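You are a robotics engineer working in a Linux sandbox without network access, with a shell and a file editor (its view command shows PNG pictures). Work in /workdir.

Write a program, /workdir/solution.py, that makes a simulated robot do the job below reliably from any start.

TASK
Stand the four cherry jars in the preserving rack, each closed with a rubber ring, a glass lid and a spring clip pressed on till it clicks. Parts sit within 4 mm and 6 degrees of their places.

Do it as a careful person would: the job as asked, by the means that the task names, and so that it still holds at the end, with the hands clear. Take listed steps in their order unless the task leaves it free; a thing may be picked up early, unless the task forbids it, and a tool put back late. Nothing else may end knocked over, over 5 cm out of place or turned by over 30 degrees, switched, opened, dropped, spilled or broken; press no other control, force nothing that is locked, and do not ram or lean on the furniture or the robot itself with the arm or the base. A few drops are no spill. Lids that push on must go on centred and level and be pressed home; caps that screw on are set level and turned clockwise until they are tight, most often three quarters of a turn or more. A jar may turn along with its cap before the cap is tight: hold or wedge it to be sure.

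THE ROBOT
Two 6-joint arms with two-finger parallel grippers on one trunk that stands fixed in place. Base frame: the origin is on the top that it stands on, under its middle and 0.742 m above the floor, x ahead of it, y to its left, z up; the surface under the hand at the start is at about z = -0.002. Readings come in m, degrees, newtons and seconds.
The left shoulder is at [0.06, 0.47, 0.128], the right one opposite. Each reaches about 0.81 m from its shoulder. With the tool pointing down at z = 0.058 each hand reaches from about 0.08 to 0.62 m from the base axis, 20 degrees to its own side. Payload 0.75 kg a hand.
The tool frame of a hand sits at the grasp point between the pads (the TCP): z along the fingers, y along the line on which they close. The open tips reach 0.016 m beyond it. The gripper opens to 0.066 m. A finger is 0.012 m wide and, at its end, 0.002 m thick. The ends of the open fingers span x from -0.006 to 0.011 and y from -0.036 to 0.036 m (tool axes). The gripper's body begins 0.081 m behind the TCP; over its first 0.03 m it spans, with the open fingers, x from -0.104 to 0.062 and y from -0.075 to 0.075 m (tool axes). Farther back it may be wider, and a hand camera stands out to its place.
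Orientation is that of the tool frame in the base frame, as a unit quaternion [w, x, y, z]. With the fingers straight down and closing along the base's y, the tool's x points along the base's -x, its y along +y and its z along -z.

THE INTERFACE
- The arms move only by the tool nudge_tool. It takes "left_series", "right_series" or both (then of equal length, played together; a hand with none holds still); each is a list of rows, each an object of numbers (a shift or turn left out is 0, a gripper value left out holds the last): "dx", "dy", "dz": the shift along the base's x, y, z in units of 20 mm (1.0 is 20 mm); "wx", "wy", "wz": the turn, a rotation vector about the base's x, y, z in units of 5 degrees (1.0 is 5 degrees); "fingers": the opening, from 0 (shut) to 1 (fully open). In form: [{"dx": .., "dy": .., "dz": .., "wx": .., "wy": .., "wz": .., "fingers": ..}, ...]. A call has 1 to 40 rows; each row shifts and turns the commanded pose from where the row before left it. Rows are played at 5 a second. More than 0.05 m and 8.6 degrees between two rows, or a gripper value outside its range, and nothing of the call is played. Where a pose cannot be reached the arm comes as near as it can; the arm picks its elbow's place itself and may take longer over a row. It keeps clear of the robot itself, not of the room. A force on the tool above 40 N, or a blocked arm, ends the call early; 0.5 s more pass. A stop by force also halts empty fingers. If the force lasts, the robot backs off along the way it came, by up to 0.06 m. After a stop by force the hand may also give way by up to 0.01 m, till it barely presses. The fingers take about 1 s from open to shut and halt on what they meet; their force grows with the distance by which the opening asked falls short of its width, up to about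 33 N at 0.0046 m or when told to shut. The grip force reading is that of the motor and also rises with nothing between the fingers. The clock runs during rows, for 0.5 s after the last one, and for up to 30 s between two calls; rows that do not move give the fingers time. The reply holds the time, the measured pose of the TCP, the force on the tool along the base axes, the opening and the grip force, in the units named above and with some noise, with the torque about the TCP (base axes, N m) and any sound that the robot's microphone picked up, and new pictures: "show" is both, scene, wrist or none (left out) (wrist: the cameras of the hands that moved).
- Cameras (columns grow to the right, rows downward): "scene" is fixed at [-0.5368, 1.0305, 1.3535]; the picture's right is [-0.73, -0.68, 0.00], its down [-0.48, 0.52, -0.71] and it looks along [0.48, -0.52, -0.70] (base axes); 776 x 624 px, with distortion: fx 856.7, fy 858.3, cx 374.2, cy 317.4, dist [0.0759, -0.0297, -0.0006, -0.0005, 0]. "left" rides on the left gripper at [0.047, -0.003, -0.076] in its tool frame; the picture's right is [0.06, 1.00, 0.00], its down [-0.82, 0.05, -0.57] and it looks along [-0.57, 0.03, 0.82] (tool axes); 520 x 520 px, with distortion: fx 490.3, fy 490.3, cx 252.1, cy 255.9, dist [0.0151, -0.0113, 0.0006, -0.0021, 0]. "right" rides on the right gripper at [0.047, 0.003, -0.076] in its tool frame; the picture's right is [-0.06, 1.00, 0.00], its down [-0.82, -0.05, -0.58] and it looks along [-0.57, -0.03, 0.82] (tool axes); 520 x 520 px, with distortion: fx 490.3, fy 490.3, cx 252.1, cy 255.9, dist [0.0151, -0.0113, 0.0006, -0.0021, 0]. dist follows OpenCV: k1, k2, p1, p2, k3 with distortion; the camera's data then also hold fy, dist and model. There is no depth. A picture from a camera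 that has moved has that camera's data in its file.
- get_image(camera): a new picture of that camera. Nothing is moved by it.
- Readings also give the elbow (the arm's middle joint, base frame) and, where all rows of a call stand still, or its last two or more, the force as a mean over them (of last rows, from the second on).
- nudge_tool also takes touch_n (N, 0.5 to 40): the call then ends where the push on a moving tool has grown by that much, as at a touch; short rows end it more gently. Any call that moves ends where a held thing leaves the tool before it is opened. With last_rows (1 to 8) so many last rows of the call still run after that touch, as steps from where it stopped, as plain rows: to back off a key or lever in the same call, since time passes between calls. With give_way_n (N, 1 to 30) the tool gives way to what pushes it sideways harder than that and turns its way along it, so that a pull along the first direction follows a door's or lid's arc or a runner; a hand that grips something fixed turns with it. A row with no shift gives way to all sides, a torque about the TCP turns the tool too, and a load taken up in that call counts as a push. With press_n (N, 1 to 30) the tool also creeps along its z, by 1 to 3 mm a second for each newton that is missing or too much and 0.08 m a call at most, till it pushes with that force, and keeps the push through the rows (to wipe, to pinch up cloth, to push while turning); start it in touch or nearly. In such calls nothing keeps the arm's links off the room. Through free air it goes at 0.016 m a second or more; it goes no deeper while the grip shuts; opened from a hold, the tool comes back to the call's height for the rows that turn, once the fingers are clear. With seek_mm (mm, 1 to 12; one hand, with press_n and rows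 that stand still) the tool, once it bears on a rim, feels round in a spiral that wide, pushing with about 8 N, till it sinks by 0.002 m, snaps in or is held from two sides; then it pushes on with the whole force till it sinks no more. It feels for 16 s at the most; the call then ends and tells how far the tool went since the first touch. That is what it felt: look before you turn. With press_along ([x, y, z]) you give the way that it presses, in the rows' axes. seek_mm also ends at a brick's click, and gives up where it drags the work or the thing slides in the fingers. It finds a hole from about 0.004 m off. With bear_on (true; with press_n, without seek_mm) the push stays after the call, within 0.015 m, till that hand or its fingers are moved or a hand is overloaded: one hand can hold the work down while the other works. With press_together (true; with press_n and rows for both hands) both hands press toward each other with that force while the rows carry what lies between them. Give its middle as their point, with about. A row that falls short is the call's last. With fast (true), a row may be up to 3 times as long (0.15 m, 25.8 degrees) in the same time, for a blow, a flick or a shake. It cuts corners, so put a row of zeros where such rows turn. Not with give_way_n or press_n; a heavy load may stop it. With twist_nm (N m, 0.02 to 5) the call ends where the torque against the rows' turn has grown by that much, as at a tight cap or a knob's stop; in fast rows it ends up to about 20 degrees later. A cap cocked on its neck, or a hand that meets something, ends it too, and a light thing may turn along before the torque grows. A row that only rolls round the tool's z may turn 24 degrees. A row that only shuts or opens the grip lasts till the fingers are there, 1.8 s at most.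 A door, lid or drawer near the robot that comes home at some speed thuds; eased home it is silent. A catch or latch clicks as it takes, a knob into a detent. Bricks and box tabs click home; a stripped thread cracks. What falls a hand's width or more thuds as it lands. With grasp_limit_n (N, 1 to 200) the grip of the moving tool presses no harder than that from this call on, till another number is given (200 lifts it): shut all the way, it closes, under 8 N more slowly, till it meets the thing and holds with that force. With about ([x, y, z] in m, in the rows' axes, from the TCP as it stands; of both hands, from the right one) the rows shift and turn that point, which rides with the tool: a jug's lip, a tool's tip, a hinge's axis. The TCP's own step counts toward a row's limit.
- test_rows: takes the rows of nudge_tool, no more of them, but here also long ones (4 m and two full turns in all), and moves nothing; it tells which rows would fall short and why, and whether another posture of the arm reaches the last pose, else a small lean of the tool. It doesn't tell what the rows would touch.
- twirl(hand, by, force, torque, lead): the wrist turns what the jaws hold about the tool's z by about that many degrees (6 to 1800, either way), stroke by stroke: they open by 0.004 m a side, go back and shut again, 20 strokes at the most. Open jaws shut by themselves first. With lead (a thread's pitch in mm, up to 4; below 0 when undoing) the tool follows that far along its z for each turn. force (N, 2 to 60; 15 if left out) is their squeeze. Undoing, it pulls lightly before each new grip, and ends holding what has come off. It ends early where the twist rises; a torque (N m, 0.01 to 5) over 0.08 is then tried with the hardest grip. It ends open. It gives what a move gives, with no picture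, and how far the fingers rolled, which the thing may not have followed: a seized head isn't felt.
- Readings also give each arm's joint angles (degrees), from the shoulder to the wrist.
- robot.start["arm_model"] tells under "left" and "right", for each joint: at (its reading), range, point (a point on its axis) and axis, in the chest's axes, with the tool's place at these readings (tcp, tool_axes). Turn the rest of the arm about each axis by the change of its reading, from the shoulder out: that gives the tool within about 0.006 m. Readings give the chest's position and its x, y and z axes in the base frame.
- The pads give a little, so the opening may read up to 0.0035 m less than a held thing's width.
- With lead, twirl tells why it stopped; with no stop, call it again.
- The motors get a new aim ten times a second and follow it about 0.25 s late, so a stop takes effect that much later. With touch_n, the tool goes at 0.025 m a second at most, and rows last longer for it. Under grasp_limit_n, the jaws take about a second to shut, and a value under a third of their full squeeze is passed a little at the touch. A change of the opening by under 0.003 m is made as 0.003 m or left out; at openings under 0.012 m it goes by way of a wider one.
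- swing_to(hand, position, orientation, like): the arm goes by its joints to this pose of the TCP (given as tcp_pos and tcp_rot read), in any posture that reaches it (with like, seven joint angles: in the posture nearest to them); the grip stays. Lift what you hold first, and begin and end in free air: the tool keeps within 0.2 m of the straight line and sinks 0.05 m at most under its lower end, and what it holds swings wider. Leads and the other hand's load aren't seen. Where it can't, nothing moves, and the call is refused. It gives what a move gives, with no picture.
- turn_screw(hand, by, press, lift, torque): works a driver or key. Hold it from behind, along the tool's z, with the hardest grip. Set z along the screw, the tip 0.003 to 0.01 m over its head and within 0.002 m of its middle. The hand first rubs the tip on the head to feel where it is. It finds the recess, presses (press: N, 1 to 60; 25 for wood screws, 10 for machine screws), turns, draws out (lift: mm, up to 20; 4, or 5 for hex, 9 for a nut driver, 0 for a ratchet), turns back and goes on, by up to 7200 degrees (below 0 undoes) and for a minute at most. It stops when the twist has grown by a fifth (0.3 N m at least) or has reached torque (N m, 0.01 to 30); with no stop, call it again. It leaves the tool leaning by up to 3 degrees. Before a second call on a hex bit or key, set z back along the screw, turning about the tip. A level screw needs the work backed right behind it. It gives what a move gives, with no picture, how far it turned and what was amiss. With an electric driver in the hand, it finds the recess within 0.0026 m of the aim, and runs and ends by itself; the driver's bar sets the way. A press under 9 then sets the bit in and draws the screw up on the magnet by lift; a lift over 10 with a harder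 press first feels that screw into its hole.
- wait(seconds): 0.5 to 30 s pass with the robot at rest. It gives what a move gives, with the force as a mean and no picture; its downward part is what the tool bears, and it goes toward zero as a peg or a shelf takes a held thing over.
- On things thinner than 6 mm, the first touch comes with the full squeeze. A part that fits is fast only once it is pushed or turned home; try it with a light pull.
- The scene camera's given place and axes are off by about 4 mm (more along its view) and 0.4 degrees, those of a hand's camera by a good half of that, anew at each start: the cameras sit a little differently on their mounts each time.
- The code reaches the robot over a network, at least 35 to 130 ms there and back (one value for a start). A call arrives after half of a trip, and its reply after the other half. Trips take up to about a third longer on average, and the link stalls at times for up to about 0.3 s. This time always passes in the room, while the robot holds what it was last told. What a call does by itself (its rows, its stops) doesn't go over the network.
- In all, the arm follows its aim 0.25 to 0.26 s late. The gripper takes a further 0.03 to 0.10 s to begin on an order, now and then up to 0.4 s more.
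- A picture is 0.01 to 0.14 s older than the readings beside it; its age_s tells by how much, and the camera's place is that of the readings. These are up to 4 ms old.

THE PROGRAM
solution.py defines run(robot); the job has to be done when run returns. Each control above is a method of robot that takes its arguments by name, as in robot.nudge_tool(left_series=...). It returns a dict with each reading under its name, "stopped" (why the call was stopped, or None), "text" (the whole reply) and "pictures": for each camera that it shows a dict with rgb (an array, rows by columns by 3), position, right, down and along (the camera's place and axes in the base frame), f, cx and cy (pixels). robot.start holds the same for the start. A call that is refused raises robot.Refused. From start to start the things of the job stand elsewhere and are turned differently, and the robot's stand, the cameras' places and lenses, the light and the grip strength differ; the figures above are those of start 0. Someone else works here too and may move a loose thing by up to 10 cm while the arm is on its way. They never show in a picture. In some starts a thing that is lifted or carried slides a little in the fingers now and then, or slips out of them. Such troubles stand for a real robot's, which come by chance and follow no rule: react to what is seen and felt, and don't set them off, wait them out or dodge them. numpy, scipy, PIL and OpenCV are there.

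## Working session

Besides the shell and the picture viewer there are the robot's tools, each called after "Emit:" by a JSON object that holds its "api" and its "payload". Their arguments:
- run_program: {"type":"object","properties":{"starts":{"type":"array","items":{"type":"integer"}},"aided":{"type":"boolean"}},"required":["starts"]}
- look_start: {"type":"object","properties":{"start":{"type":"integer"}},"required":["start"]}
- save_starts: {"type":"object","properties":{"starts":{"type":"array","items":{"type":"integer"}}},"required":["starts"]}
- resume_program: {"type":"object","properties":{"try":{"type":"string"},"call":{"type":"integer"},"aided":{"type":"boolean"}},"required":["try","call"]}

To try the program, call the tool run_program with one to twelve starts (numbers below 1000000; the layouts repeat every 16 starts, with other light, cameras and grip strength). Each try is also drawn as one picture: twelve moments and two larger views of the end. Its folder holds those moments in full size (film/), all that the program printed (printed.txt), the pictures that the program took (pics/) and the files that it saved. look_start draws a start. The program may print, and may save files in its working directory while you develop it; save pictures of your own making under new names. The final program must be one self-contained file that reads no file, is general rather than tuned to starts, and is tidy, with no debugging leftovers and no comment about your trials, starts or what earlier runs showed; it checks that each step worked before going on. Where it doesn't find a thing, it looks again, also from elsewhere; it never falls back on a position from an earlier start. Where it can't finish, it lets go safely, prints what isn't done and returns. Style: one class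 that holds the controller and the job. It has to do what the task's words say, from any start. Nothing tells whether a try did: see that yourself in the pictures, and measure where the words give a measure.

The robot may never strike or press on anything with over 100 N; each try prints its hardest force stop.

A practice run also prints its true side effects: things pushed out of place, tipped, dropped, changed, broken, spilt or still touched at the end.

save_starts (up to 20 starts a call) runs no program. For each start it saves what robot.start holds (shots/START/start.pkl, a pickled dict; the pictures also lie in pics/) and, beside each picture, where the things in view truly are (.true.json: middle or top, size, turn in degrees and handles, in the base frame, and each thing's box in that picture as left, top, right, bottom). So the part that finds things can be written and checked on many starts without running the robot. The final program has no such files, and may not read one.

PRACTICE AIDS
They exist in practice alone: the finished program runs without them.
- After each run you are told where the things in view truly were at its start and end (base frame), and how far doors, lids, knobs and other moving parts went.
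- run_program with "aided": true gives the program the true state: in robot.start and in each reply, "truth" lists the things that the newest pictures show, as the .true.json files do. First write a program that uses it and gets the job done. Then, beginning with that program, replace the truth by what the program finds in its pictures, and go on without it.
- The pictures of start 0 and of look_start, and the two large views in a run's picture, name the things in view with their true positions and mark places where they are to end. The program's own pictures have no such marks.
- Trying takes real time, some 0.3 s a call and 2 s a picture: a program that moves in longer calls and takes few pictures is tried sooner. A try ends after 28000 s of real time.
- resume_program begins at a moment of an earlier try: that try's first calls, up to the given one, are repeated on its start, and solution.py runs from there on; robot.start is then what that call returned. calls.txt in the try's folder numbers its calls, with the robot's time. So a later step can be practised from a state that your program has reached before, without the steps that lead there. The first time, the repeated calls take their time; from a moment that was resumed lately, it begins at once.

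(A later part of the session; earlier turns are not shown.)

View /workdir/runs/002_start1/pics/000_scene.png

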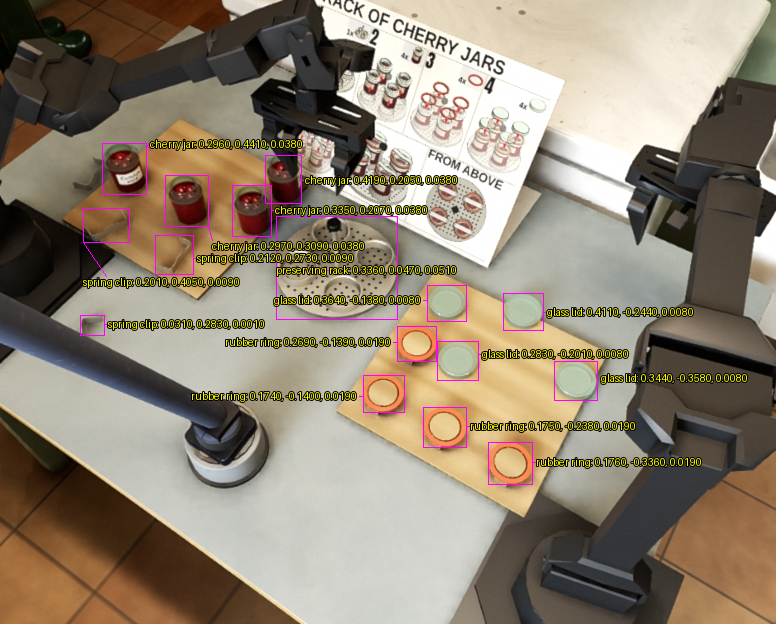

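```bash
cd /workdir; mkdir -p tmp; cat > tmp/survey.py <<'E'
import pickle, json, numpy as np, cv2
for s in range(16):
    d=pickle.load(open(f'shots/{s}/start.pkl','rb'))
    th={}
    for c in ['scene','left','right']:
        for t in json.load(open(f'shots/{s}/pics/000_{c}.true.json'))['things']:
            th[(t['name'],tuple(t.get('centre',t.get('top',[]))))]=t
    p=d['pictures']['scene']
    print('==',s,'cam',p['position'],p['f'],p['rgb'].shape,'L',d['left_tcp_pos'],'R',d['right_tcp_pos'], 'sh', d['arm_model']['left']['point'][1], d['chest position'], d['pictures']['left']['f'], d['pictures']['left']['rgb'].shape)
    for k in sorted(th):
        t=th[k]; print('  ',t['name'],t.get('centre'),t['size'],t['yaw'],t['tilt'],t['foot_top_z'])
for g in range(4):
    ims=[]
    for s in range(g*4,g*4+4):
        d=pickle.load(open(f'shots/{s}/start.pkl','rb'))
        im=cv2.resize(d['pictures']['scene']['rgb'][:,:,::-1],(776,624)).copy()
        cv2.putText(im,str(s),(10,30),0,1,(0,255,255),2)
        ims.append(im)
    cv2.imwrite(f'tmp/sc{g}.png',np.vstack([np.hstack(ims[:2]),np.hstack(ims[2:])]))
E
python3 tmp/survey.py
```

```text
== 0 cam [-0.5368  1.0305  1.3535] 856.7 (624, 776, 3) L [0.2733, 0.0992, 0.2979] R [0.3043, -0.1821, 0.2631] sh [0.06, 0.47, 0.0] [-0.0, -0.0, 0.1281] 490.3 (520, 520, 3)
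   cherry jar [0.329, 0.236, 0.043] [0.058, 0.058, 0.073] 140.0 0 [0.006, 0.079]
   cherry jar [0.382, 0.342, 0.043] [0.058, 0.058, 0.073] 75.0 0 [0.006, 0.079]
   cherry jar [0.405, 0.537, 0.035] [0.058, 0.058, 0.073] 118.0 0 [-0.002, 0.071]
   cherry jar [0.427, 0.266, 0.043] [0.058, 0.058, 0.073] -85.0 0 [0.006, 0.079]
   glass lid [0.299, -0.191, 0.012] [0.058, 0.058, 0.012] -178.0 0 [0.006, 0.018]
   glass lid [0.398, -0.279, 0.012] [0.058, 0.058, 0.012] 107.0 0 [0.006, 0.018]
   glass lid [0.443, -0.105, 0.012] [0.058, 0.058, 0.012] -37.0 0 [0.006, 0.018]
   glass lid [0.491, -0.234, 0.012] [0.058, 0.058, 0.012] -49.0 0 [0.006, 0.018]
   preserving rack [0.376, 0.057, 0.055] [0.194, 0.194, 0.114] -76.0 0 [-0.002, 0.112]
   rubber ring [0.256, -0.14, 0.023] [0.057, 0.057, 0.002] -85.0 0 [0.022, 0.025]
   rubber ring [0.265, -0.238, 0.023] [0.057, 0.057, 0.002] -85.0 0 [0.022, 0.025]
   rubber ring [0.273, -0.335, 0.023] [0.057, 0.057, 0.002] -85.0 0 [0.022, 0.025]
   rubber ring [0.351, -0.132, 0.023] [0.057, 0.057, 0.002] -85.0 0 [0.022, 0.025]
   spring clip [0.159, 0.311, 0.012] [0.067, 0.014, 0.028] -81.0 180 [-0.002, 0.026]
   spring clip [0.183, 0.212, 0.011] [0.067, 0.014, 0.028] -13.0 90 [-0.002, 0.024]
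   spring clip [0.212, 0.511, 0.012] [0.067, 0.014, 0.028] -173.0 180 [-0.002, 0.026]
== 1 cam [-0.2382 -0.3845  0.9334] 733.7 (624, 776, 3) L [0.2889, 0.0308, 0.2576] R [0.4124, -0.3854, 0.2593] sh [0.06, 0.47, 0.0] [0.0001, -0.0001, 0.1281] 490.3 (520, 520, 3)
   cherry jar [0.296, 0.441, 0.038] [0.058, 0.058, 0.073] -26.0 0 [0.002, 0.075]
   cherry jar [0.297, 0.309, 0.038] [0.058, 0.058, 0.073] 174.0 0 [0.002, 0.075]
   cherry jar [0.335, 0.207, 0.038] [0.058, 0.058, 0.073] 86.0 0 [0.002, 0.075]
   cherry jar [0.419, 0.205, 0.038] [0.058, 0.058, 0.073] 54.0 0 [0.002, 0.075]
   glass lid [0.283, -0.201, 0.008] [0.058, 0.058, 0.012] 162.0 0 [0.002, 0.014]
   glass lid [0.344, -0.358, 0.008] [0.058, 0.058, 0.012] 116.0 0 [0.002, 0.014]
   glass lid [0.364, -0.138, 0.008] [0.058, 0.058, 0.012] -89.0 0 [0.002, 0.014]
   glass lid [0.411, -0.244, 0.008] [0.058, 0.058, 0.012] -30.0 0 [0.002, 0.014]
   preserving rack [0.336, 0.047, 0.051] [0.194, 0.194, 0.114] -93.0 0 [-0.006, 0.108]
   rubber ring [0.174, -0.14, 0.019] [0.057, 0.057, 0.002] -89.0 0 [0.018, 0.02]
   rubber ring [0.175, -0.238, 0.019] [0.057, 0.057, 0.002] -89.0 0 [0.018, 0.02]
   rubber ring [0.176, -0.336, 0.019] [0.057, 0.057, 0.002] -89.0 0 [0.018, 0.02]
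   rubber ring [0.269, -0.139, 0.019] [0.057, 0.057, 0.002] -89.0 0 [0.018, 0.02]
   spring clip [0.031, 0.283, 0.001] [0.067, 0.014, 0.028] -143.0 90 [-0.006, 0.008]
   spring clip [0.201, 0.405, 0.009] [0.067, 0.014, 0.028] -20.0 90 [0.002, 0.016]
   spring clip [0.212, 0.273, 0.009] [0.067, 0.014, 0.028] 7.0 90 [0.002, 0.016]
== 2 cam [-0.0451  0.1521  1.1266] 557.3 (624, 776, 3) L [0.3963, 0.4707, 0.2892] R [0.332, -0.3364, 0.2932] sh [0.06, 0.47, 0.0] [-0.0, 0.0, 0.1279] 490.3 (520, 520, 3)
   cherry jar [0.282, 0.262, 0.042] [0.058, 0.058, 0.073] 86.0 0 [0.005, 0.078]
   cherry jar [0.332, 0.171, 0.042] [0.058, 0.058, 0.073] -84.0 0 [0.005, 0.078]
   cherry jar [0.385, 0.445, 0.037] [0.058, 0.058, 0.073] -37.0 11 [-0.006, 0.081]
   cherry jar [0.438, 0.163, 0.042] [0.058, 0.058, 0.073] -160.0 0 [0.005, 0.078]
   glass lid [0.364, -0.289, 0.011] [0.058, 0.058, 0.012] 85.0 0 [0.005, 0.017]
   glass lid [0.366, -0.477, 0.003] [0.058, 0.058, 0.012] 134.0 0 [-0.003, 0.009]
   glass lid [0.485, -0.203, 0.011] [0.058, 0.058, 0.012] -141.0 0 [0.005, 0.017]
   glass lid [0.505, -0.4, 0.011] [0.058, 0.058, 0.012] 20.0 0 [0.005, 0.017]
   preserving rack [0.294, -0.041, 0.054] [0.194, 0.194, 0.114] -87.0 0 [-0.003, 0.111]
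   rubber ring [0.288, -0.21, 0.022] [0.057, 0.057, 0.002] -84.0 0 [0.021, 0.024]
   rubber ring [0.299, -0.308, 0.022] [0.057, 0.057, 0.002] -84.0 0 [0.021, 0.024]
   rubber ring [0.31, -0.405, 0.022] [0.057, 0.057, 0.002] -84.0 0 [0.021, 0.024]
   rubber ring [0.383, -0.2, 0.022] [0.057, 0.057, 0.002] -84.0 0 [0.021, 0.024]
   spring clip [0.146, 0.305, 0.008] [0.067, 0.014, 0.028] -12.0 90 [-0.003, 0.02]
   spring clip [0.184, 0.233, 0.012] [0.067, 0.014, 0.028] 148.0 90 [0.005, 0.019]
   spring clip [0.207, 0.153, 0.012] [0.067, 0.014, 0.028] -13.0 90 [0.005, 0.019]
== 3 cam [-0.0277  0.0398  1.1478] 585.4 (624, 776, 3) L [0.2997, 0.4703, 0.3253] R [0.3247, -0.3474, 0.3311] sh [0.06, 0.47, 0.0] [0.0001, 0.0002, 0.128] 490.3 (520, 520, 3)
   cherry jar [0.341, 0.143, 0.044] [0.058, 0.058, 0.073] 51.0 0 [0.007, 0.08]
   cherry jar [0.394, 0.379, 0.044] [0.058, 0.058, 0.073] 144.0 0 [0.007, 0.08]
   cherry jar [0.45, 0.116, 0.044] [0.058, 0.058, 0.073] 172.0 0 [0.007, 0.08]
   cherry jar [0.474, 0.253, 0.044] [0.058, 0.058, 0.073] -48.0 0 [0.007, 0.08]
   glass lid [0.437, -0.361, 0.013] [0.058, 0.058, 0.012] -53.0 0 [0.007, 0.019]
   glass lid [0.447, -0.209, 0.013] [0.058, 0.058, 0.012] -54.0 0 [0.007, 0.019]
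   glass lid [0.527, -0.307, 0.013] [0.058, 0.058, 0.012] 37.0 0 [0.007, 0.019]
   glass lid [0.557, -0.457, 0.01] [0.058, 0.058, 0.012] -85.0 10 [-0.002, 0.022]
   preserving rack [0.389, -0.047, 0.056] [0.194, 0.194, 0.114] -89.0 0 [-0.001, 0.113]
   rubber ring [0.292, -0.24, 0.024] [0.057, 0.057, 0.002] -81.0 0 [0.023, 0.026]
   rubber ring [0.308, -0.336, 0.024] [0.057, 0.057, 0.002] -81.0 0 [0.023, 0.026]
   rubber ring [0.323, -0.433, 0.024] [0.057, 0.057, 0.002] -81.0 0 [0.023, 0.026]
   rubber ring [0.386, -0.225, 0.024] [0.057, 0.057, 0.002] -81.0 0 [0.023, 0.026]
   spring clip [0.158, 0.053, 0.006] [0.067, 0.014, 0.028] 156.0 90 [-0.001, 0.013]
   spring clip [0.174, 0.249, 0.01] [0.067, 0.014, 0.028] -159.0 90 [-0.001, 0.022]
   spring clip [0.183, 0.344, 0.012] [0.067, 0.014, 0.028] 28.0 82 [-0.001, 0.025]
== 4 cam [0.0834 0.0776 1.1521] 671.4 (624, 776, 3) L [0.286, 0.0517, 0.2618] R [0.3273, -0.2607, 0.2854] sh [0.06, 0.47, 0.0] [0.0, -0.0002, 0.128] 490.3 (520, 520, 3)
   cherry jar [0.4, 0.235, 0.041] [0.058, 0.058, 0.073] -95.0 0 [0.005, 0.078]
   cherry jar [0.404, 0.498, 0.038] [0.058, 0.058, 0.073] 63.0 14 [-0.006, 0.082]
   cherry jar [0.436, 0.363, 0.041] [0.058, 0.058, 0.073] 172.0 0 [0.005, 0.078]
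   cherry jar [0.494, 0.226, 0.041] [0.058, 0.058, 0.073] -95.0 0 [0.005, 0.078]
   glass lid [0.295, -0.196, 0.011] [0.058, 0.058, 0.012] -13.0 0 [0.005, 0.017]
   glass lid [0.302, -0.286, 0.011] [0.058, 0.058, 0.012] -151.0 0 [0.005, 0.017]
   glass lid [0.383, -0.368, 0.011] [0.058, 0.058, 0.012] -10.0 0 [0.005, 0.017]
   glass lid [0.426, -0.144, 0.011] [0.058, 0.058, 0.012] 12.0 0 [0.005, 0.017]
   preserving rack [0.368, 0.031, 0.054] [0.194, 0.194, 0.114] -4.0 0 [-0.003, 0.111]
   rubber ring [0.232, -0.333, 0.022] [0.057, 0.057, 0.002] -94.0 0 [0.021, 0.023]
   rubber ring [0.239, -0.236, 0.022] [0.057, 0.057, 0.002] -94.0 0 [0.021, 0.023]
   rubber ring [0.246, -0.138, 0.022] [0.057, 0.057, 0.002] -94.0 0 [0.021, 0.023]
   rubber ring [0.341, -0.145, 0.022] [0.057, 0.057, 0.002] -94.0 0 [0.021, 0.023]
   spring clip [0.244, 0.263, 0.009] [0.067, 0.014, 0.028] -157.0 90 [-0.003, 0.021]
   spring clip [0.257, 0.392, 0.009] [0.067, 0.014, 0.028] -30.0 90 [-0.003, 0.022]
   spring clip [0.278, 0.333, 0.012] [0.067, 0.014, 0.028] 24.0 90 [0.005, 0.019]
== 5 cam [0.0267 0.1887 1.1571] 789.0 (624, 776, 3) L [0.3963, 0.4694, 0.2807] R [0.3913, -0.4403, 0.2839] sh [0.06, 0.47, 0.0] [-0.0, 0.0, 0.1282] 490.3 (520, 520, 3)
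   cherry jar [0.354, 0.161, 0.042] [0.058, 0.058, 0.073] -93.0 0 [0.006, 0.079]
   cherry jar [0.378, 0.358, 0.042] [0.058, 0.058, 0.073] -162.0 0 [0.006, 0.079]
   cherry jar [0.436, 0.161, 0.042] [0.058, 0.058, 0.073] -127.0 0 [0.006, 0.079]
   cherry jar [0.501, 0.253, 0.042] [0.058, 0.058, 0.073] 13.0 0 [0.006, 0.079]
   glass lid [0.295, -0.293, 0.012] [0.058, 0.058, 0.012] 132.0 0 [0.006, 0.018]
   glass lid [0.412, -0.172, 0.012] [0.058, 0.058, 0.012] -99.0 0 [0.006, 0.018]
   glass lid [0.422, -0.305, 0.012] [0.058, 0.058, 0.012] -93.0 0 [0.006, 0.018]
   glass lid [0.442, -0.44, 0.012] [0.058, 0.058, 0.012] -172.0 0 [0.006, 0.018]
   preserving rack [0.333, -0.02, 0.055] [0.194, 0.194, 0.114] -93.0 0 [-0.002, 0.112]
   rubber ring [0.227, -0.392, 0.023] [0.057, 0.057, 0.002] -93.0 0 [0.022, 0.024]
   rubber ring [0.233, -0.294, 0.023] [0.057, 0.057, 0.002] -93.0 0 [0.022, 0.024]
   rubber ring [0.238, -0.197, 0.023] [0.057, 0.057, 0.002] -93.0 0 [0.022, 0.024]
   rubber ring [0.333, -0.202, 0.023] [0.057, 0.057, 0.002] -93.0 0 [0.022, 0.024]
   spring clip [0.092, 0.162, 0.005] [0.067, 0.014, 0.028] -22.0 90 [-0.002, 0.012]
   spring clip [0.237, 0.43, 0.012] [0.067, 0.014, 0.028] 178.0 180 [-0.002, 0.026]
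   spring clip [0.255, 0.135, 0.013] [0.067, 0.014, 0.028] -89.0 90 [0.006, 0.02]
== 6 cam [1.0000e-03 4.9800e-02 1.1456e+00] 624.9 (624, 776, 3) L [0.2889, 0.0301, 0.2571] R [0.3835, -0.3355, 0.2592] sh [0.06, 0.47, 0.0] [-0.0001, 0.0, 0.128] 490.3 (520, 520, 3)
   cherry jar [0.329, 0.253, 0.037] [0.058, 0.058, 0.073] -91.0 0 [0.0, 0.073]
   cherry jar [0.385, 0.356, 0.037] [0.058, 0.058, 0.073] 105.0 0 [0.0, 0.073]
   cherry jar [0.424, 0.251, 0.037] [0.058, 0.058, 0.073] -91.0 0 [0.0, 0.073]
   cherry jar [0.443, 0.468, 0.037] [0.058, 0.058, 0.073] 86.0 0 [0.0, 0.073]
   glass lid [0.175, -0.383, -0.002] [0.058, 0.058, 0.012] 98.0 0 [-0.008, 0.004]
   glass lid [0.317, -0.185, 0.006] [0.058, 0.058, 0.012] -162.0 0 [0.0, 0.012]
   glass lid [0.408, -0.086, 0.006] [0.058, 0.058, 0.012] -80.0 0 [0.0, 0.012]
   glass lid [0.431, -0.321, 0.006] [0.058, 0.058, 0.012] -31.0 0 [0.0, 0.012]
   preserving fittings board [0.322, -0.209, 0.006] [0.29, 0.29, 0.027] -91.0 0 [-0.008, 0.019]
   preserving rack [0.307, 0.072, 0.049] [0.194, 0.194, 0.114] 85.0 0 [-0.008, 0.106]
   rubber ring [0.225, -0.306, 0.018] [0.057, 0.057, 0.002] -91.0 0 [0.016, 0.019]
   rubber ring [0.227, -0.208, 0.018] [0.057, 0.057, 0.002] -91.0 0 [0.016, 0.019]
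   rubber ring [0.229, -0.11, 0.018] [0.057, 0.057, 0.002] -91.0 0 [0.016, 0.019]
   rubber ring [0.323, -0.111, 0.018] [0.057, 0.057, 0.002] -91.0 0 [0.016, 0.019]
   spring clip [0.114, 0.223, -0.001] [0.067, 0.014, 0.028] 93.0 90 [-0.008, 0.006]
   spring clip [0.18, 0.333, 0.005] [0.067, 0.014, 0.028] -152.0 90 [-0.008, 0.018]
== 7 cam [0.0182 0.0881 1.1299] 630.0 (624, 776, 3) L [0.3968, 0.47, 0.3001] R [0.3391, -0.366, 0.3038] sh [0.06, 0.47, 0.0] [-0.0001, 0.0, 0.1281] 490.3 (520, 520, 3)
   cherry jar [0.315, 0.193, 0.043] [0.058, 0.058, 0.073] 93.0 0 [0.007, 0.08]
   cherry jar [0.352, 0.416, 0.043] [0.058, 0.058, 0.073] -162.0 0 [0.007, 0.08]
   cherry jar [0.428, 0.193, 0.043] [0.058, 0.058, 0.073] 15.0 0 [0.007, 0.08]
   cherry jar [0.442, 0.402, 0.043] [0.058, 0.058, 0.073] 171.0 0 [0.007, 0.08]
   glass lid [0.298, -0.325, 0.013] [0.058, 0.058, 0.012] 153.0 0 [0.007, 0.019]
   glass lid [0.353, -0.424, 0.013] [0.058, 0.058, 0.012] 35.0 0 [0.007, 0.019]
   glass lid [0.454, -0.17, 0.013] [0.058, 0.058, 0.012] 24.0 0 [0.007, 0.019]
   glass lid [0.462, -0.367, 0.013] [0.058, 0.058, 0.012] -4.0 0 [0.007, 0.019]
   preserving rack [0.357, -0.008, 0.056] [0.194, 0.194, 0.114] -83.0 0 [-0.001, 0.113]
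   rubber ring [0.246, -0.381, 0.024] [0.057, 0.057, 0.002] -92.0 0 [0.023, 0.025]
   rubber ring [0.25, -0.283, 0.024] [0.057, 0.057, 0.002] -92.0 0 [0.023, 0.025]
   rubber ring [0.254, -0.185, 0.024] [0.057, 0.057, 0.002] -92.0 0 [0.023, 0.025]
   rubber ring [0.349, -0.189, 0.024] [0.057, 0.057, 0.002] -92.0 0 [0.023, 0.025]
   spring clip [0.098, 0.19, 0.006] [0.067, 0.014, 0.028] 96.0 90 [-0.001, 0.013]
   spring clip [0.12, 0.314, 0.006] [0.067, 0.014, 0.028] -48.0 90 [-0.001, 0.013]
   spring clip [0.243, 0.168, 0.021] [0.067, 0.014, 0.028] -86.0 0 [0.007, 0.034]
== 8 cam [0.0533 0.2043 1.1364] 699.6 (624, 776, 3) L [0.2878, 0.0408, 0.2572] R [0.2891, -0.2057, 0.3093] sh [0.06, 0.47, 0.0] [-0.0, 0.0002, 0.1279] 490.3 (520, 520, 3)
   cherry jar [0.324, 0.284, 0.036] [0.058, 0.058, 0.073] 52.0 0 [0.0, 0.073]
   cherry jar [0.418, 0.457, 0.036] [0.058, 0.058, 0.073] 15.0 0 [0.0, 0.073]
   cherry jar [0.441, 0.249, 0.036] [0.058, 0.058, 0.073] -90.0 0 [0.0, 0.073]
   cherry jar [0.45, 0.358, 0.036] [0.058, 0.058, 0.073] -163.0 0 [0.0, 0.073]
   glass lid [0.274, -0.331, 0.006] [0.058, 0.058, 0.012] -25.0 0 [0.0, 0.012]
   glass lid [0.364, -0.23, 0.006] [0.058, 0.058, 0.012] -43.0 0 [0.0, 0.012]
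   glass lid [0.404, -0.138, 0.006] [0.058, 0.058, 0.012] -89.0 0 [0.0, 0.012]
   glass lid [0.467, -0.305, 0.004] [0.058, 0.058, 0.012] -111.0 12 [-0.01, 0.017]
   preserving rack [0.296, 0.042, 0.049] [0.194, 0.194, 0.114] -103.0 0 [-0.008, 0.106]
   rubber ring [0.214, -0.142, 0.017] [0.057, 0.057, 0.002] -88.0 0 [0.016, 0.018]
   rubber ring [0.216, -0.24, 0.017] [0.057, 0.057, 0.002] -89.0 0 [0.016, 0.018]
   rubber ring [0.217, -0.338, 0.017] [0.057, 0.057, 0.002] -89.0 0 [0.016, 0.018]
   rubber ring [0.309, -0.14, 0.017] [0.057, 0.057, 0.002] -89.0 0 [0.016, 0.018]
   spring clip [0.153, 0.26, -0.001] [0.067, 0.014, 0.028] 110.0 90 [-0.008, 0.006]
   spring clip [0.225, 0.489, 0.007] [0.067, 0.014, 0.028] -60.0 90 [0.0, 0.014]
   spring clip [0.314, 0.457, 0.007] [0.067, 0.014, 0.028] -177.0 90 [0.0, 0.014]
== 9 cam [-0.0192  0.0605  1.1882] 632.8 (624, 776, 3) L [0.2994, 0.4698, 0.3112] R [0.295, -0.2972, 0.3154] sh [0.06, 0.47, 0.0] [0.0, -0.0001, 0.1282] 490.3 (520, 520, 3)
   cherry jar [0.328, 0.21, 0.043] [0.058, 0.058, 0.073] -97.0 0 [0.007, 0.08]
   cherry jar [0.405, 0.514, 0.026] [0.058, 0.058, 0.073] -13.0 86 [-0.011, 0.062]
   cherry jar [0.42, 0.312, 0.043] [0.058, 0.058, 0.073] 3.0 0 [0.007, 0.08]
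   cherry jar [0.444, 0.179, 0.043] [0.058, 0.058, 0.073] 9.0 0 [0.007, 0.08]
   glass lid [0.328, -0.412, 0.01] [0.058, 0.058, 0.012] -177.0 10 [-0.002, 0.021]
   glass lid [0.353, -0.261, 0.013] [0.058, 0.058, 0.012] -110.0 0 [0.007, 0.019]
   glass lid [0.403, -0.159, 0.013] [0.058, 0.058, 0.012] -43.0 0 [0.007, 0.019]
   glass lid [0.44, -0.426, 0.005] [0.058, 0.058, 0.012] -50.0 0 [-0.001, 0.011]
   preserving rack [0.334, 0.03, 0.056] [0.194, 0.194, 0.114] -91.0 0 [-0.001, 0.113]
   rubber ring [0.244, -0.346, 0.024] [0.057, 0.057, 0.002] -91.0 0 [0.023, 0.025]
   rubber ring [0.245, -0.248, 0.024] [0.057, 0.057, 0.002] -91.0 0 [0.023, 0.025]
   rubber ring [0.246, -0.15, 0.024] [0.057, 0.057, 0.002] -91.0 0 [0.023, 0.025]
   rubber ring [0.341, -0.152, 0.024] [0.057, 0.057, 0.002] -91.0 0 [0.023, 0.025]
   spring clip [0.146, 0.197, 0.006] [0.067, 0.014, 0.028] -134.0 90 [-0.001, 0.013]
   spring clip [0.231, 0.299, 0.014] [0.067, 0.014, 0.028] 74.0 90 [0.007, 0.021]
   spring clip [0.231, 0.418, 0.014] [0.067, 0.014, 0.028] 146.0 90 [0.007, 0.021]
== 10 cam [0.0822 0.1747 1.0933] 595.8 (624, 776, 3) L [0.2897, 0.0208, 0.2591] R [0.3506, -0.3717, 0.2611] sh [0.06, 0.47, 0.0] [0.0, -0.0001, 0.128] 490.3 (520, 520, 3)
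   cherry jar [0.371, 0.212, 0.039] [0.058, 0.058, 0.073] 112.0 0 [0.002, 0.075]
   cherry jar [0.433, 0.417, 0.039] [0.058, 0.058, 0.073] -79.0 0 [0.002, 0.075]
   cherry jar [0.466, 0.179, 0.039] [0.058, 0.058, 0.073] -91.0 0 [0.002, 0.075]
   cherry jar [0.572, 0.289, 0.022] [0.058, 0.058, 0.073] 71.0 86 [-0.021, 0.065]
   glass lid [0.317, -0.398, 0.008] [0.058, 0.058, 0.012] 0.0 0 [0.002, 0.014]
   glass lid [0.347, -0.286, 0.008] [0.058, 0.058, 0.012] -22.0 0 [0.002, 0.014]
   glass lid [0.409, -0.183, 0.008] [0.058, 0.058, 0.012] -93.0 0 [0.002, 0.014]
   glass lid [0.449, -0.336, 0.008] [0.058, 0.058, 0.012] 68.0 0 [0.002, 0.014]
   preserving rack [0.401, -0.006, 0.051] [0.194, 0.194, 0.114] 174.0 0 [-0.006, 0.108]
   rubber ring [0.208, -0.368, 0.02] [0.057, 0.057, 0.002] -93.0 0 [0.018, 0.021]
   rubber ring [0.214, -0.27, 0.02] [0.057, 0.057, 0.002] -93.0 0 [0.018, 0.021]
   rubber ring [0.22, -0.172, 0.02] [0.057, 0.057, 0.002] -93.0 0 [0.018, 0.021]
   rubber ring [0.315, -0.178, 0.02] [0.057, 0.057, 0.002] -93.0 0 [0.018, 0.021]
   spring clip [0.121, 0.159, 0.001] [0.067, 0.014, 0.028] 121.0 90 [-0.006, 0.008]
   spring clip [0.225, 0.411, 0.007] [0.067, 0.014, 0.028] -31.0 90 [-0.006, 0.02]
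   spring clip [0.272, 0.267, 0.009] [0.067, 0.014, 0.028] 154.0 90 [0.002, 0.016]
== 11 cam [-0.1643 -0.4168  0.9396] 576.8 (624, 776, 3) L [0.2992, 0.4702, 0.3092] R [0.2713, -0.228, 0.3112] sh [0.06, 0.47, 0.0] [-0.0001, 0.0001, 0.128] 490.3 (520, 520, 3)
   cherry jar [0.393, 0.189, 0.038] [0.058, 0.058, 0.073] -97.0 0 [0.002, 0.075]
   cherry jar [0.459, 0.291, 0.038] [0.058, 0.058, 0.073] 43.0 0 [0.002, 0.075]
   cherry jar [0.499, 0.148, 0.038] [0.058, 0.058, 0.073] 85.0 0 [0.002, 0.075]
   cherry jar [0.515, 0.415, 0.038] [0.058, 0.058, 0.073] 15.0 0 [0.002, 0.075]
   glass lid [0.24, -0.424, 0.004] [0.058, 0.058, 0.012] 50.0 10 [-0.008, 0.017]
   glass lid [0.328, -0.226, 0.008] [0.058, 0.058, 0.012] 140.0 0 [0.002, 0.014]
   glass lid [0.34, -0.326, 0.008] [0.058, 0.058, 0.012] -134.0 0 [0.002, 0.014]
   glass lid [0.444, -0.183, 0.008] [0.058, 0.058, 0.012] -97.0 0 [0.002, 0.014]
   preserving rack [0.391, -0.007, 0.051] [0.194, 0.194, 0.114] -99.0 0 [-0.006, 0.108]
   rubber ring [0.232, -0.355, 0.019] [0.057, 0.057, 0.002] -97.0 0 [0.018, 0.02]
   rubber ring [0.244, -0.258, 0.019] [0.057, 0.057, 0.002] -97.0 0 [0.018, 0.02]
   rubber ring [0.255, -0.161, 0.019] [0.057, 0.057, 0.002] -97.0 0 [0.018, 0.02]
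   rubber ring [0.35, -0.172, 0.019] [0.057, 0.057, 0.002] -97.0 0 [0.018, 0.02]
   spring clip [0.242, 0.235, 0.007] [0.067, 0.014, 0.028] 41.0 81 [-0.006, 0.02]
   spring clip [0.261, 0.42, 0.005] [0.067, 0.014, 0.028] -57.0 90 [-0.007, 0.016]
   spring clip [0.312, 0.241, 0.009] [0.067, 0.014, 0.028] -83.0 90 [0.002, 0.016]
== 12 cam [-0.2974 -0.6888  0.4868] 701.4 (624, 776, 3) L [0.2858, 0.0526, 0.2621] R [0.2936, -0.199, 0.3039] sh [0.06, 0.47, 0.0] [-0.0, -0.0001, 0.1281] 490.3 (520, 520, 3)
   cherry jar [0.355, 0.21, 0.043] [0.058, 0.058, 0.073] -92.0 0 [0.006, 0.079]
   cherry jar [0.376, 0.294, 0.043] [0.058, 0.058, 0.073] -82.0 0 [0.006, 0.079]
   cherry jar [0.44, 0.206, 0.043] [0.058, 0.058, 0.073] 26.0 0 [0.006, 0.079]
   cherry jar [0.573, 0.428, 0.025] [0.058, 0.058, 0.073] -95.0 86 [-0.011, 0.062]
   glass lid [0.353, -0.212, 0.012] [0.058, 0.058, 0.012] 105.0 0 [0.006, 0.018]
   glass lid [0.431, -0.322, 0.012] [0.058, 0.058, 0.012] 175.0 0 [0.006, 0.018]
   glass lid [0.44, -0.157, 0.012] [0.058, 0.058, 0.012] -92.0 0 [0.006, 0.018]
   glass lid [0.469, -0.428, 0.008] [0.058, 0.058, 0.012] -118.0 8 [-0.003, 0.02]
   preserving rack [0.333, 0.041, 0.055] [0.194, 0.194, 0.114] -92.0 0 [-0.002, 0.112]
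   rubber ring [0.247, -0.25, 0.023] [0.057, 0.057, 0.002] -92.0 0 [0.022, 0.025]
   rubber ring [0.25, -0.152, 0.023] [0.057, 0.057, 0.002] -92.0 0 [0.022, 0.025]
   rubber ring [0.345, -0.154, 0.023] [0.057, 0.057, 0.002] -92.0 0 [0.022, 0.025]
   spring clip [0.191, 0.338, 0.01] [0.067, 0.014, 0.028] 158.0 90 [-0.002, 0.023]
   spring clip [0.213, 0.43, 0.01] [0.067, 0.014, 0.028] -106.0 111 [-0.002, 0.021]
   spring clip [0.257, 0.182, 0.013] [0.067, 0.014, 0.028] 179.0 90 [0.006, 0.02]
   spring clip [0.291, 0.317, 0.013] [0.067, 0.014, 0.028] 74.0 90 [0.006, 0.02]
== 13 cam [-0.2843  0.4485  1.3025] 798.1 (624, 776, 3) L [0.3966, 0.4696, 0.2894] R [0.2835, -0.4063, 0.2927] sh [0.06, 0.47, 0.0] [0.0001, 0.0001, 0.1279] 490.3 (520, 520, 3)
   cherry jar [0.324, 0.363, 0.04] [0.058, 0.058, 0.073] -11.0 0 [0.004, 0.077]
   cherry jar [0.336, 0.153, 0.04] [0.058, 0.058, 0.073] 4.0 0 [0.004, 0.077]
   cherry jar [0.442, 0.146, 0.04] [0.058, 0.058, 0.073] -84.0 0 [0.004, 0.077]
   cherry jar [0.469, 0.295, 0.04] [0.058, 0.058, 0.073] -83.0 0 [0.004, 0.077]
   glass lid [0.421, -0.493, 0.002] [0.058, 0.058, 0.012] 63.0 0 [-0.004, 0.008]
   glass lid [0.427, -0.318, 0.01] [0.058, 0.058, 0.012] -160.0 0 [0.004, 0.016]
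   glass lid [0.475, -0.206, 0.01] [0.058, 0.058, 0.012] -84.0 0 [0.004, 0.016]
   glass lid [0.51, -0.469, 0.006] [0.058, 0.058, 0.012] -167.0 9 [-0.005, 0.017]
   preserving rack [0.345, -0.051, 0.053] [0.194, 0.194, 0.114] -82.0 0 [-0.004, 0.11]
   rubber ring [0.286, -0.226, 0.021] [0.057, 0.057, 0.002] -84.0 0 [0.02, 0.022]
   rubber ring [0.296, -0.323, 0.021] [0.057, 0.057, 0.002] -84.0 0 [0.02, 0.022]
   rubber ring [0.307, -0.421, 0.021] [0.057, 0.057, 0.002] -84.0 0 [0.02, 0.022]
   rubber ring [0.381, -0.216, 0.021] [0.057, 0.057, 0.002] -84.0 0 [0.02, 0.022]
   spring clip [0.164, 0.36, 0.007] [0.067, 0.014, 0.028] -25.0 90 [-0.005, 0.02]
   spring clip [0.179, 0.124, 0.007] [0.067, 0.014, 0.028] 138.0 90 [-0.005, 0.02]
   spring clip [0.186, 0.232, 0.007] [0.067, 0.014, 0.028] -105.0 90 [-0.005, 0.018]
== 14 cam [ 0.0358 -0.1741  1.1386] 702.9 (624, 776, 3) L [0.3367, 0.1111, 0.2571] R [0.2858, -0.2106, 0.3055] sh [0.06, 0.47, 0.0] [-0.0, 0.0, 0.128] 490.3 (520, 520, 3)
   cherry jar [0.306, 0.572, 0.021] [0.058, 0.058, 0.073] -6.0 86 [-0.022, 0.063]
   cherry jar [0.318, 0.291, 0.038] [0.058, 0.058, 0.073] 78.0 0 [0.001, 0.074]
   cherry jar [0.438, 0.269, 0.038] [0.058, 0.058, 0.073] -87.0 0 [0.001, 0.074]
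   cherry jar [0.438, 0.533, 0.034] [0.058, 0.058, 0.073] -53.0 13 [-0.011, 0.078]
   glass lid [0.316, -0.253, 0.007] [0.058, 0.058, 0.012] 162.0 0 [0.001, 0.013]
   glass lid [0.432, -0.234, 0.007] [0.058, 0.058, 0.012] 127.0 0 [0.001, 0.013]
   glass lid [0.435, -0.091, 0.007] [0.058, 0.058, 0.012] 158.0 0 [0.001, 0.013]
   glass lid [0.45, -0.355, 0.005] [0.058, 0.058, 0.012] 91.0 11 [-0.007, 0.016]
   preserving rack [0.366, 0.088, 0.05] [0.194, 0.194, 0.114] -91.0 0 [-0.007, 0.107]
   rubber ring [0.254, -0.294, 0.018] [0.057, 0.057, 0.002] -90.0 0 [0.017, 0.02]
   rubber ring [0.254, -0.196, 0.018] [0.057, 0.057, 0.002] -90.0 0 [0.017, 0.02]
   rubber ring [0.254, -0.098, 0.018] [0.057, 0.057, 0.002] -90.0 0 [0.017, 0.02]
   rubber ring [0.349, -0.098, 0.018] [0.057, 0.057, 0.002] -90.0 0 [0.017, 0.02]
   spring clip [0.179, 0.321, 0.005] [0.067, 0.014, 0.028] -140.0 90 [-0.007, 0.016]
   spring clip [0.205, 0.492, 0.008] [0.067, 0.014, 0.028] -68.0 90 [0.001, 0.015]
   spring clip [0.243, 0.358, 0.015] [0.067, 0.014, 0.028] -87.0 0 [0.001, 0.029]
== 15 cam [9.0000e-04 9.4000e-02 1.1239e+00] 682.6 (624, 776, 3) L [0.3959, 0.4707, 0.2571] R [0.4132, -0.3603, 0.2618] sh [0.06, 0.47, 0.0] [0.0001, 0.0001, 0.1279] 490.3 (520, 520, 3)
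   cherry jar [0.332, 0.21, 0.041] [0.058, 0.058, 0.073] 176.0 0 [0.005, 0.078]
   cherry jar [0.363, 0.417, 0.041] [0.058, 0.058, 0.073] 101.0 0 [0.005, 0.078]
   cherry jar [0.433, 0.235, 0.041] [0.058, 0.058, 0.073] 81.0 0 [0.005, 0.078]
   cherry jar [0.469, 0.388, 0.041] [0.058, 0.058, 0.073] -46.0 0 [0.005, 0.078]
   glass lid [0.284, -0.19, 0.011] [0.058, 0.058, 0.012] -115.0 0 [0.005, 0.017]
   glass lid [0.343, -0.326, 0.011] [0.058, 0.058, 0.012] -84.0 0 [0.005, 0.017]
   glass lid [0.403, -0.117, 0.011] [0.058, 0.058, 0.012] -90.0 0 [0.005, 0.017]
   glass lid [0.426, -0.299, 0.011] [0.058, 0.058, 0.012] -63.0 0 [0.005, 0.017]
   preserving rack [0.327, 0.052, 0.054] [0.194, 0.194, 0.114] -91.0 0 [-0.003, 0.111]
   rubber ring [0.213, -0.216, 0.022] [0.057, 0.057, 0.002] -90.0 0 [0.021, 0.023]
   rubber ring [0.213, -0.118, 0.022] [0.057, 0.057, 0.002] -90.0 0 [0.021, 0.023]
   rubber ring [0.214, -0.314, 0.022] [0.057, 0.057, 0.002] -90.0 0 [0.021, 0.023]
   rubber ring [0.308, -0.118, 0.022] [0.057, 0.057, 0.002] -90.0 0 [0.021, 0.023]
   spring clip [0.149, 0.186, 0.004] [0.067, 0.014, 0.028] 89.0 90 [-0.003, 0.011]
   spring clip [0.211, 0.509, 0.004] [0.067, 0.014, 0.028] 7.0 90 [-0.003, 0.011]
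   spring clip [0.243, 0.194, 0.008] [0.067, 0.014, 0.028] -24.0 90 [-0.003, 0.019]
```

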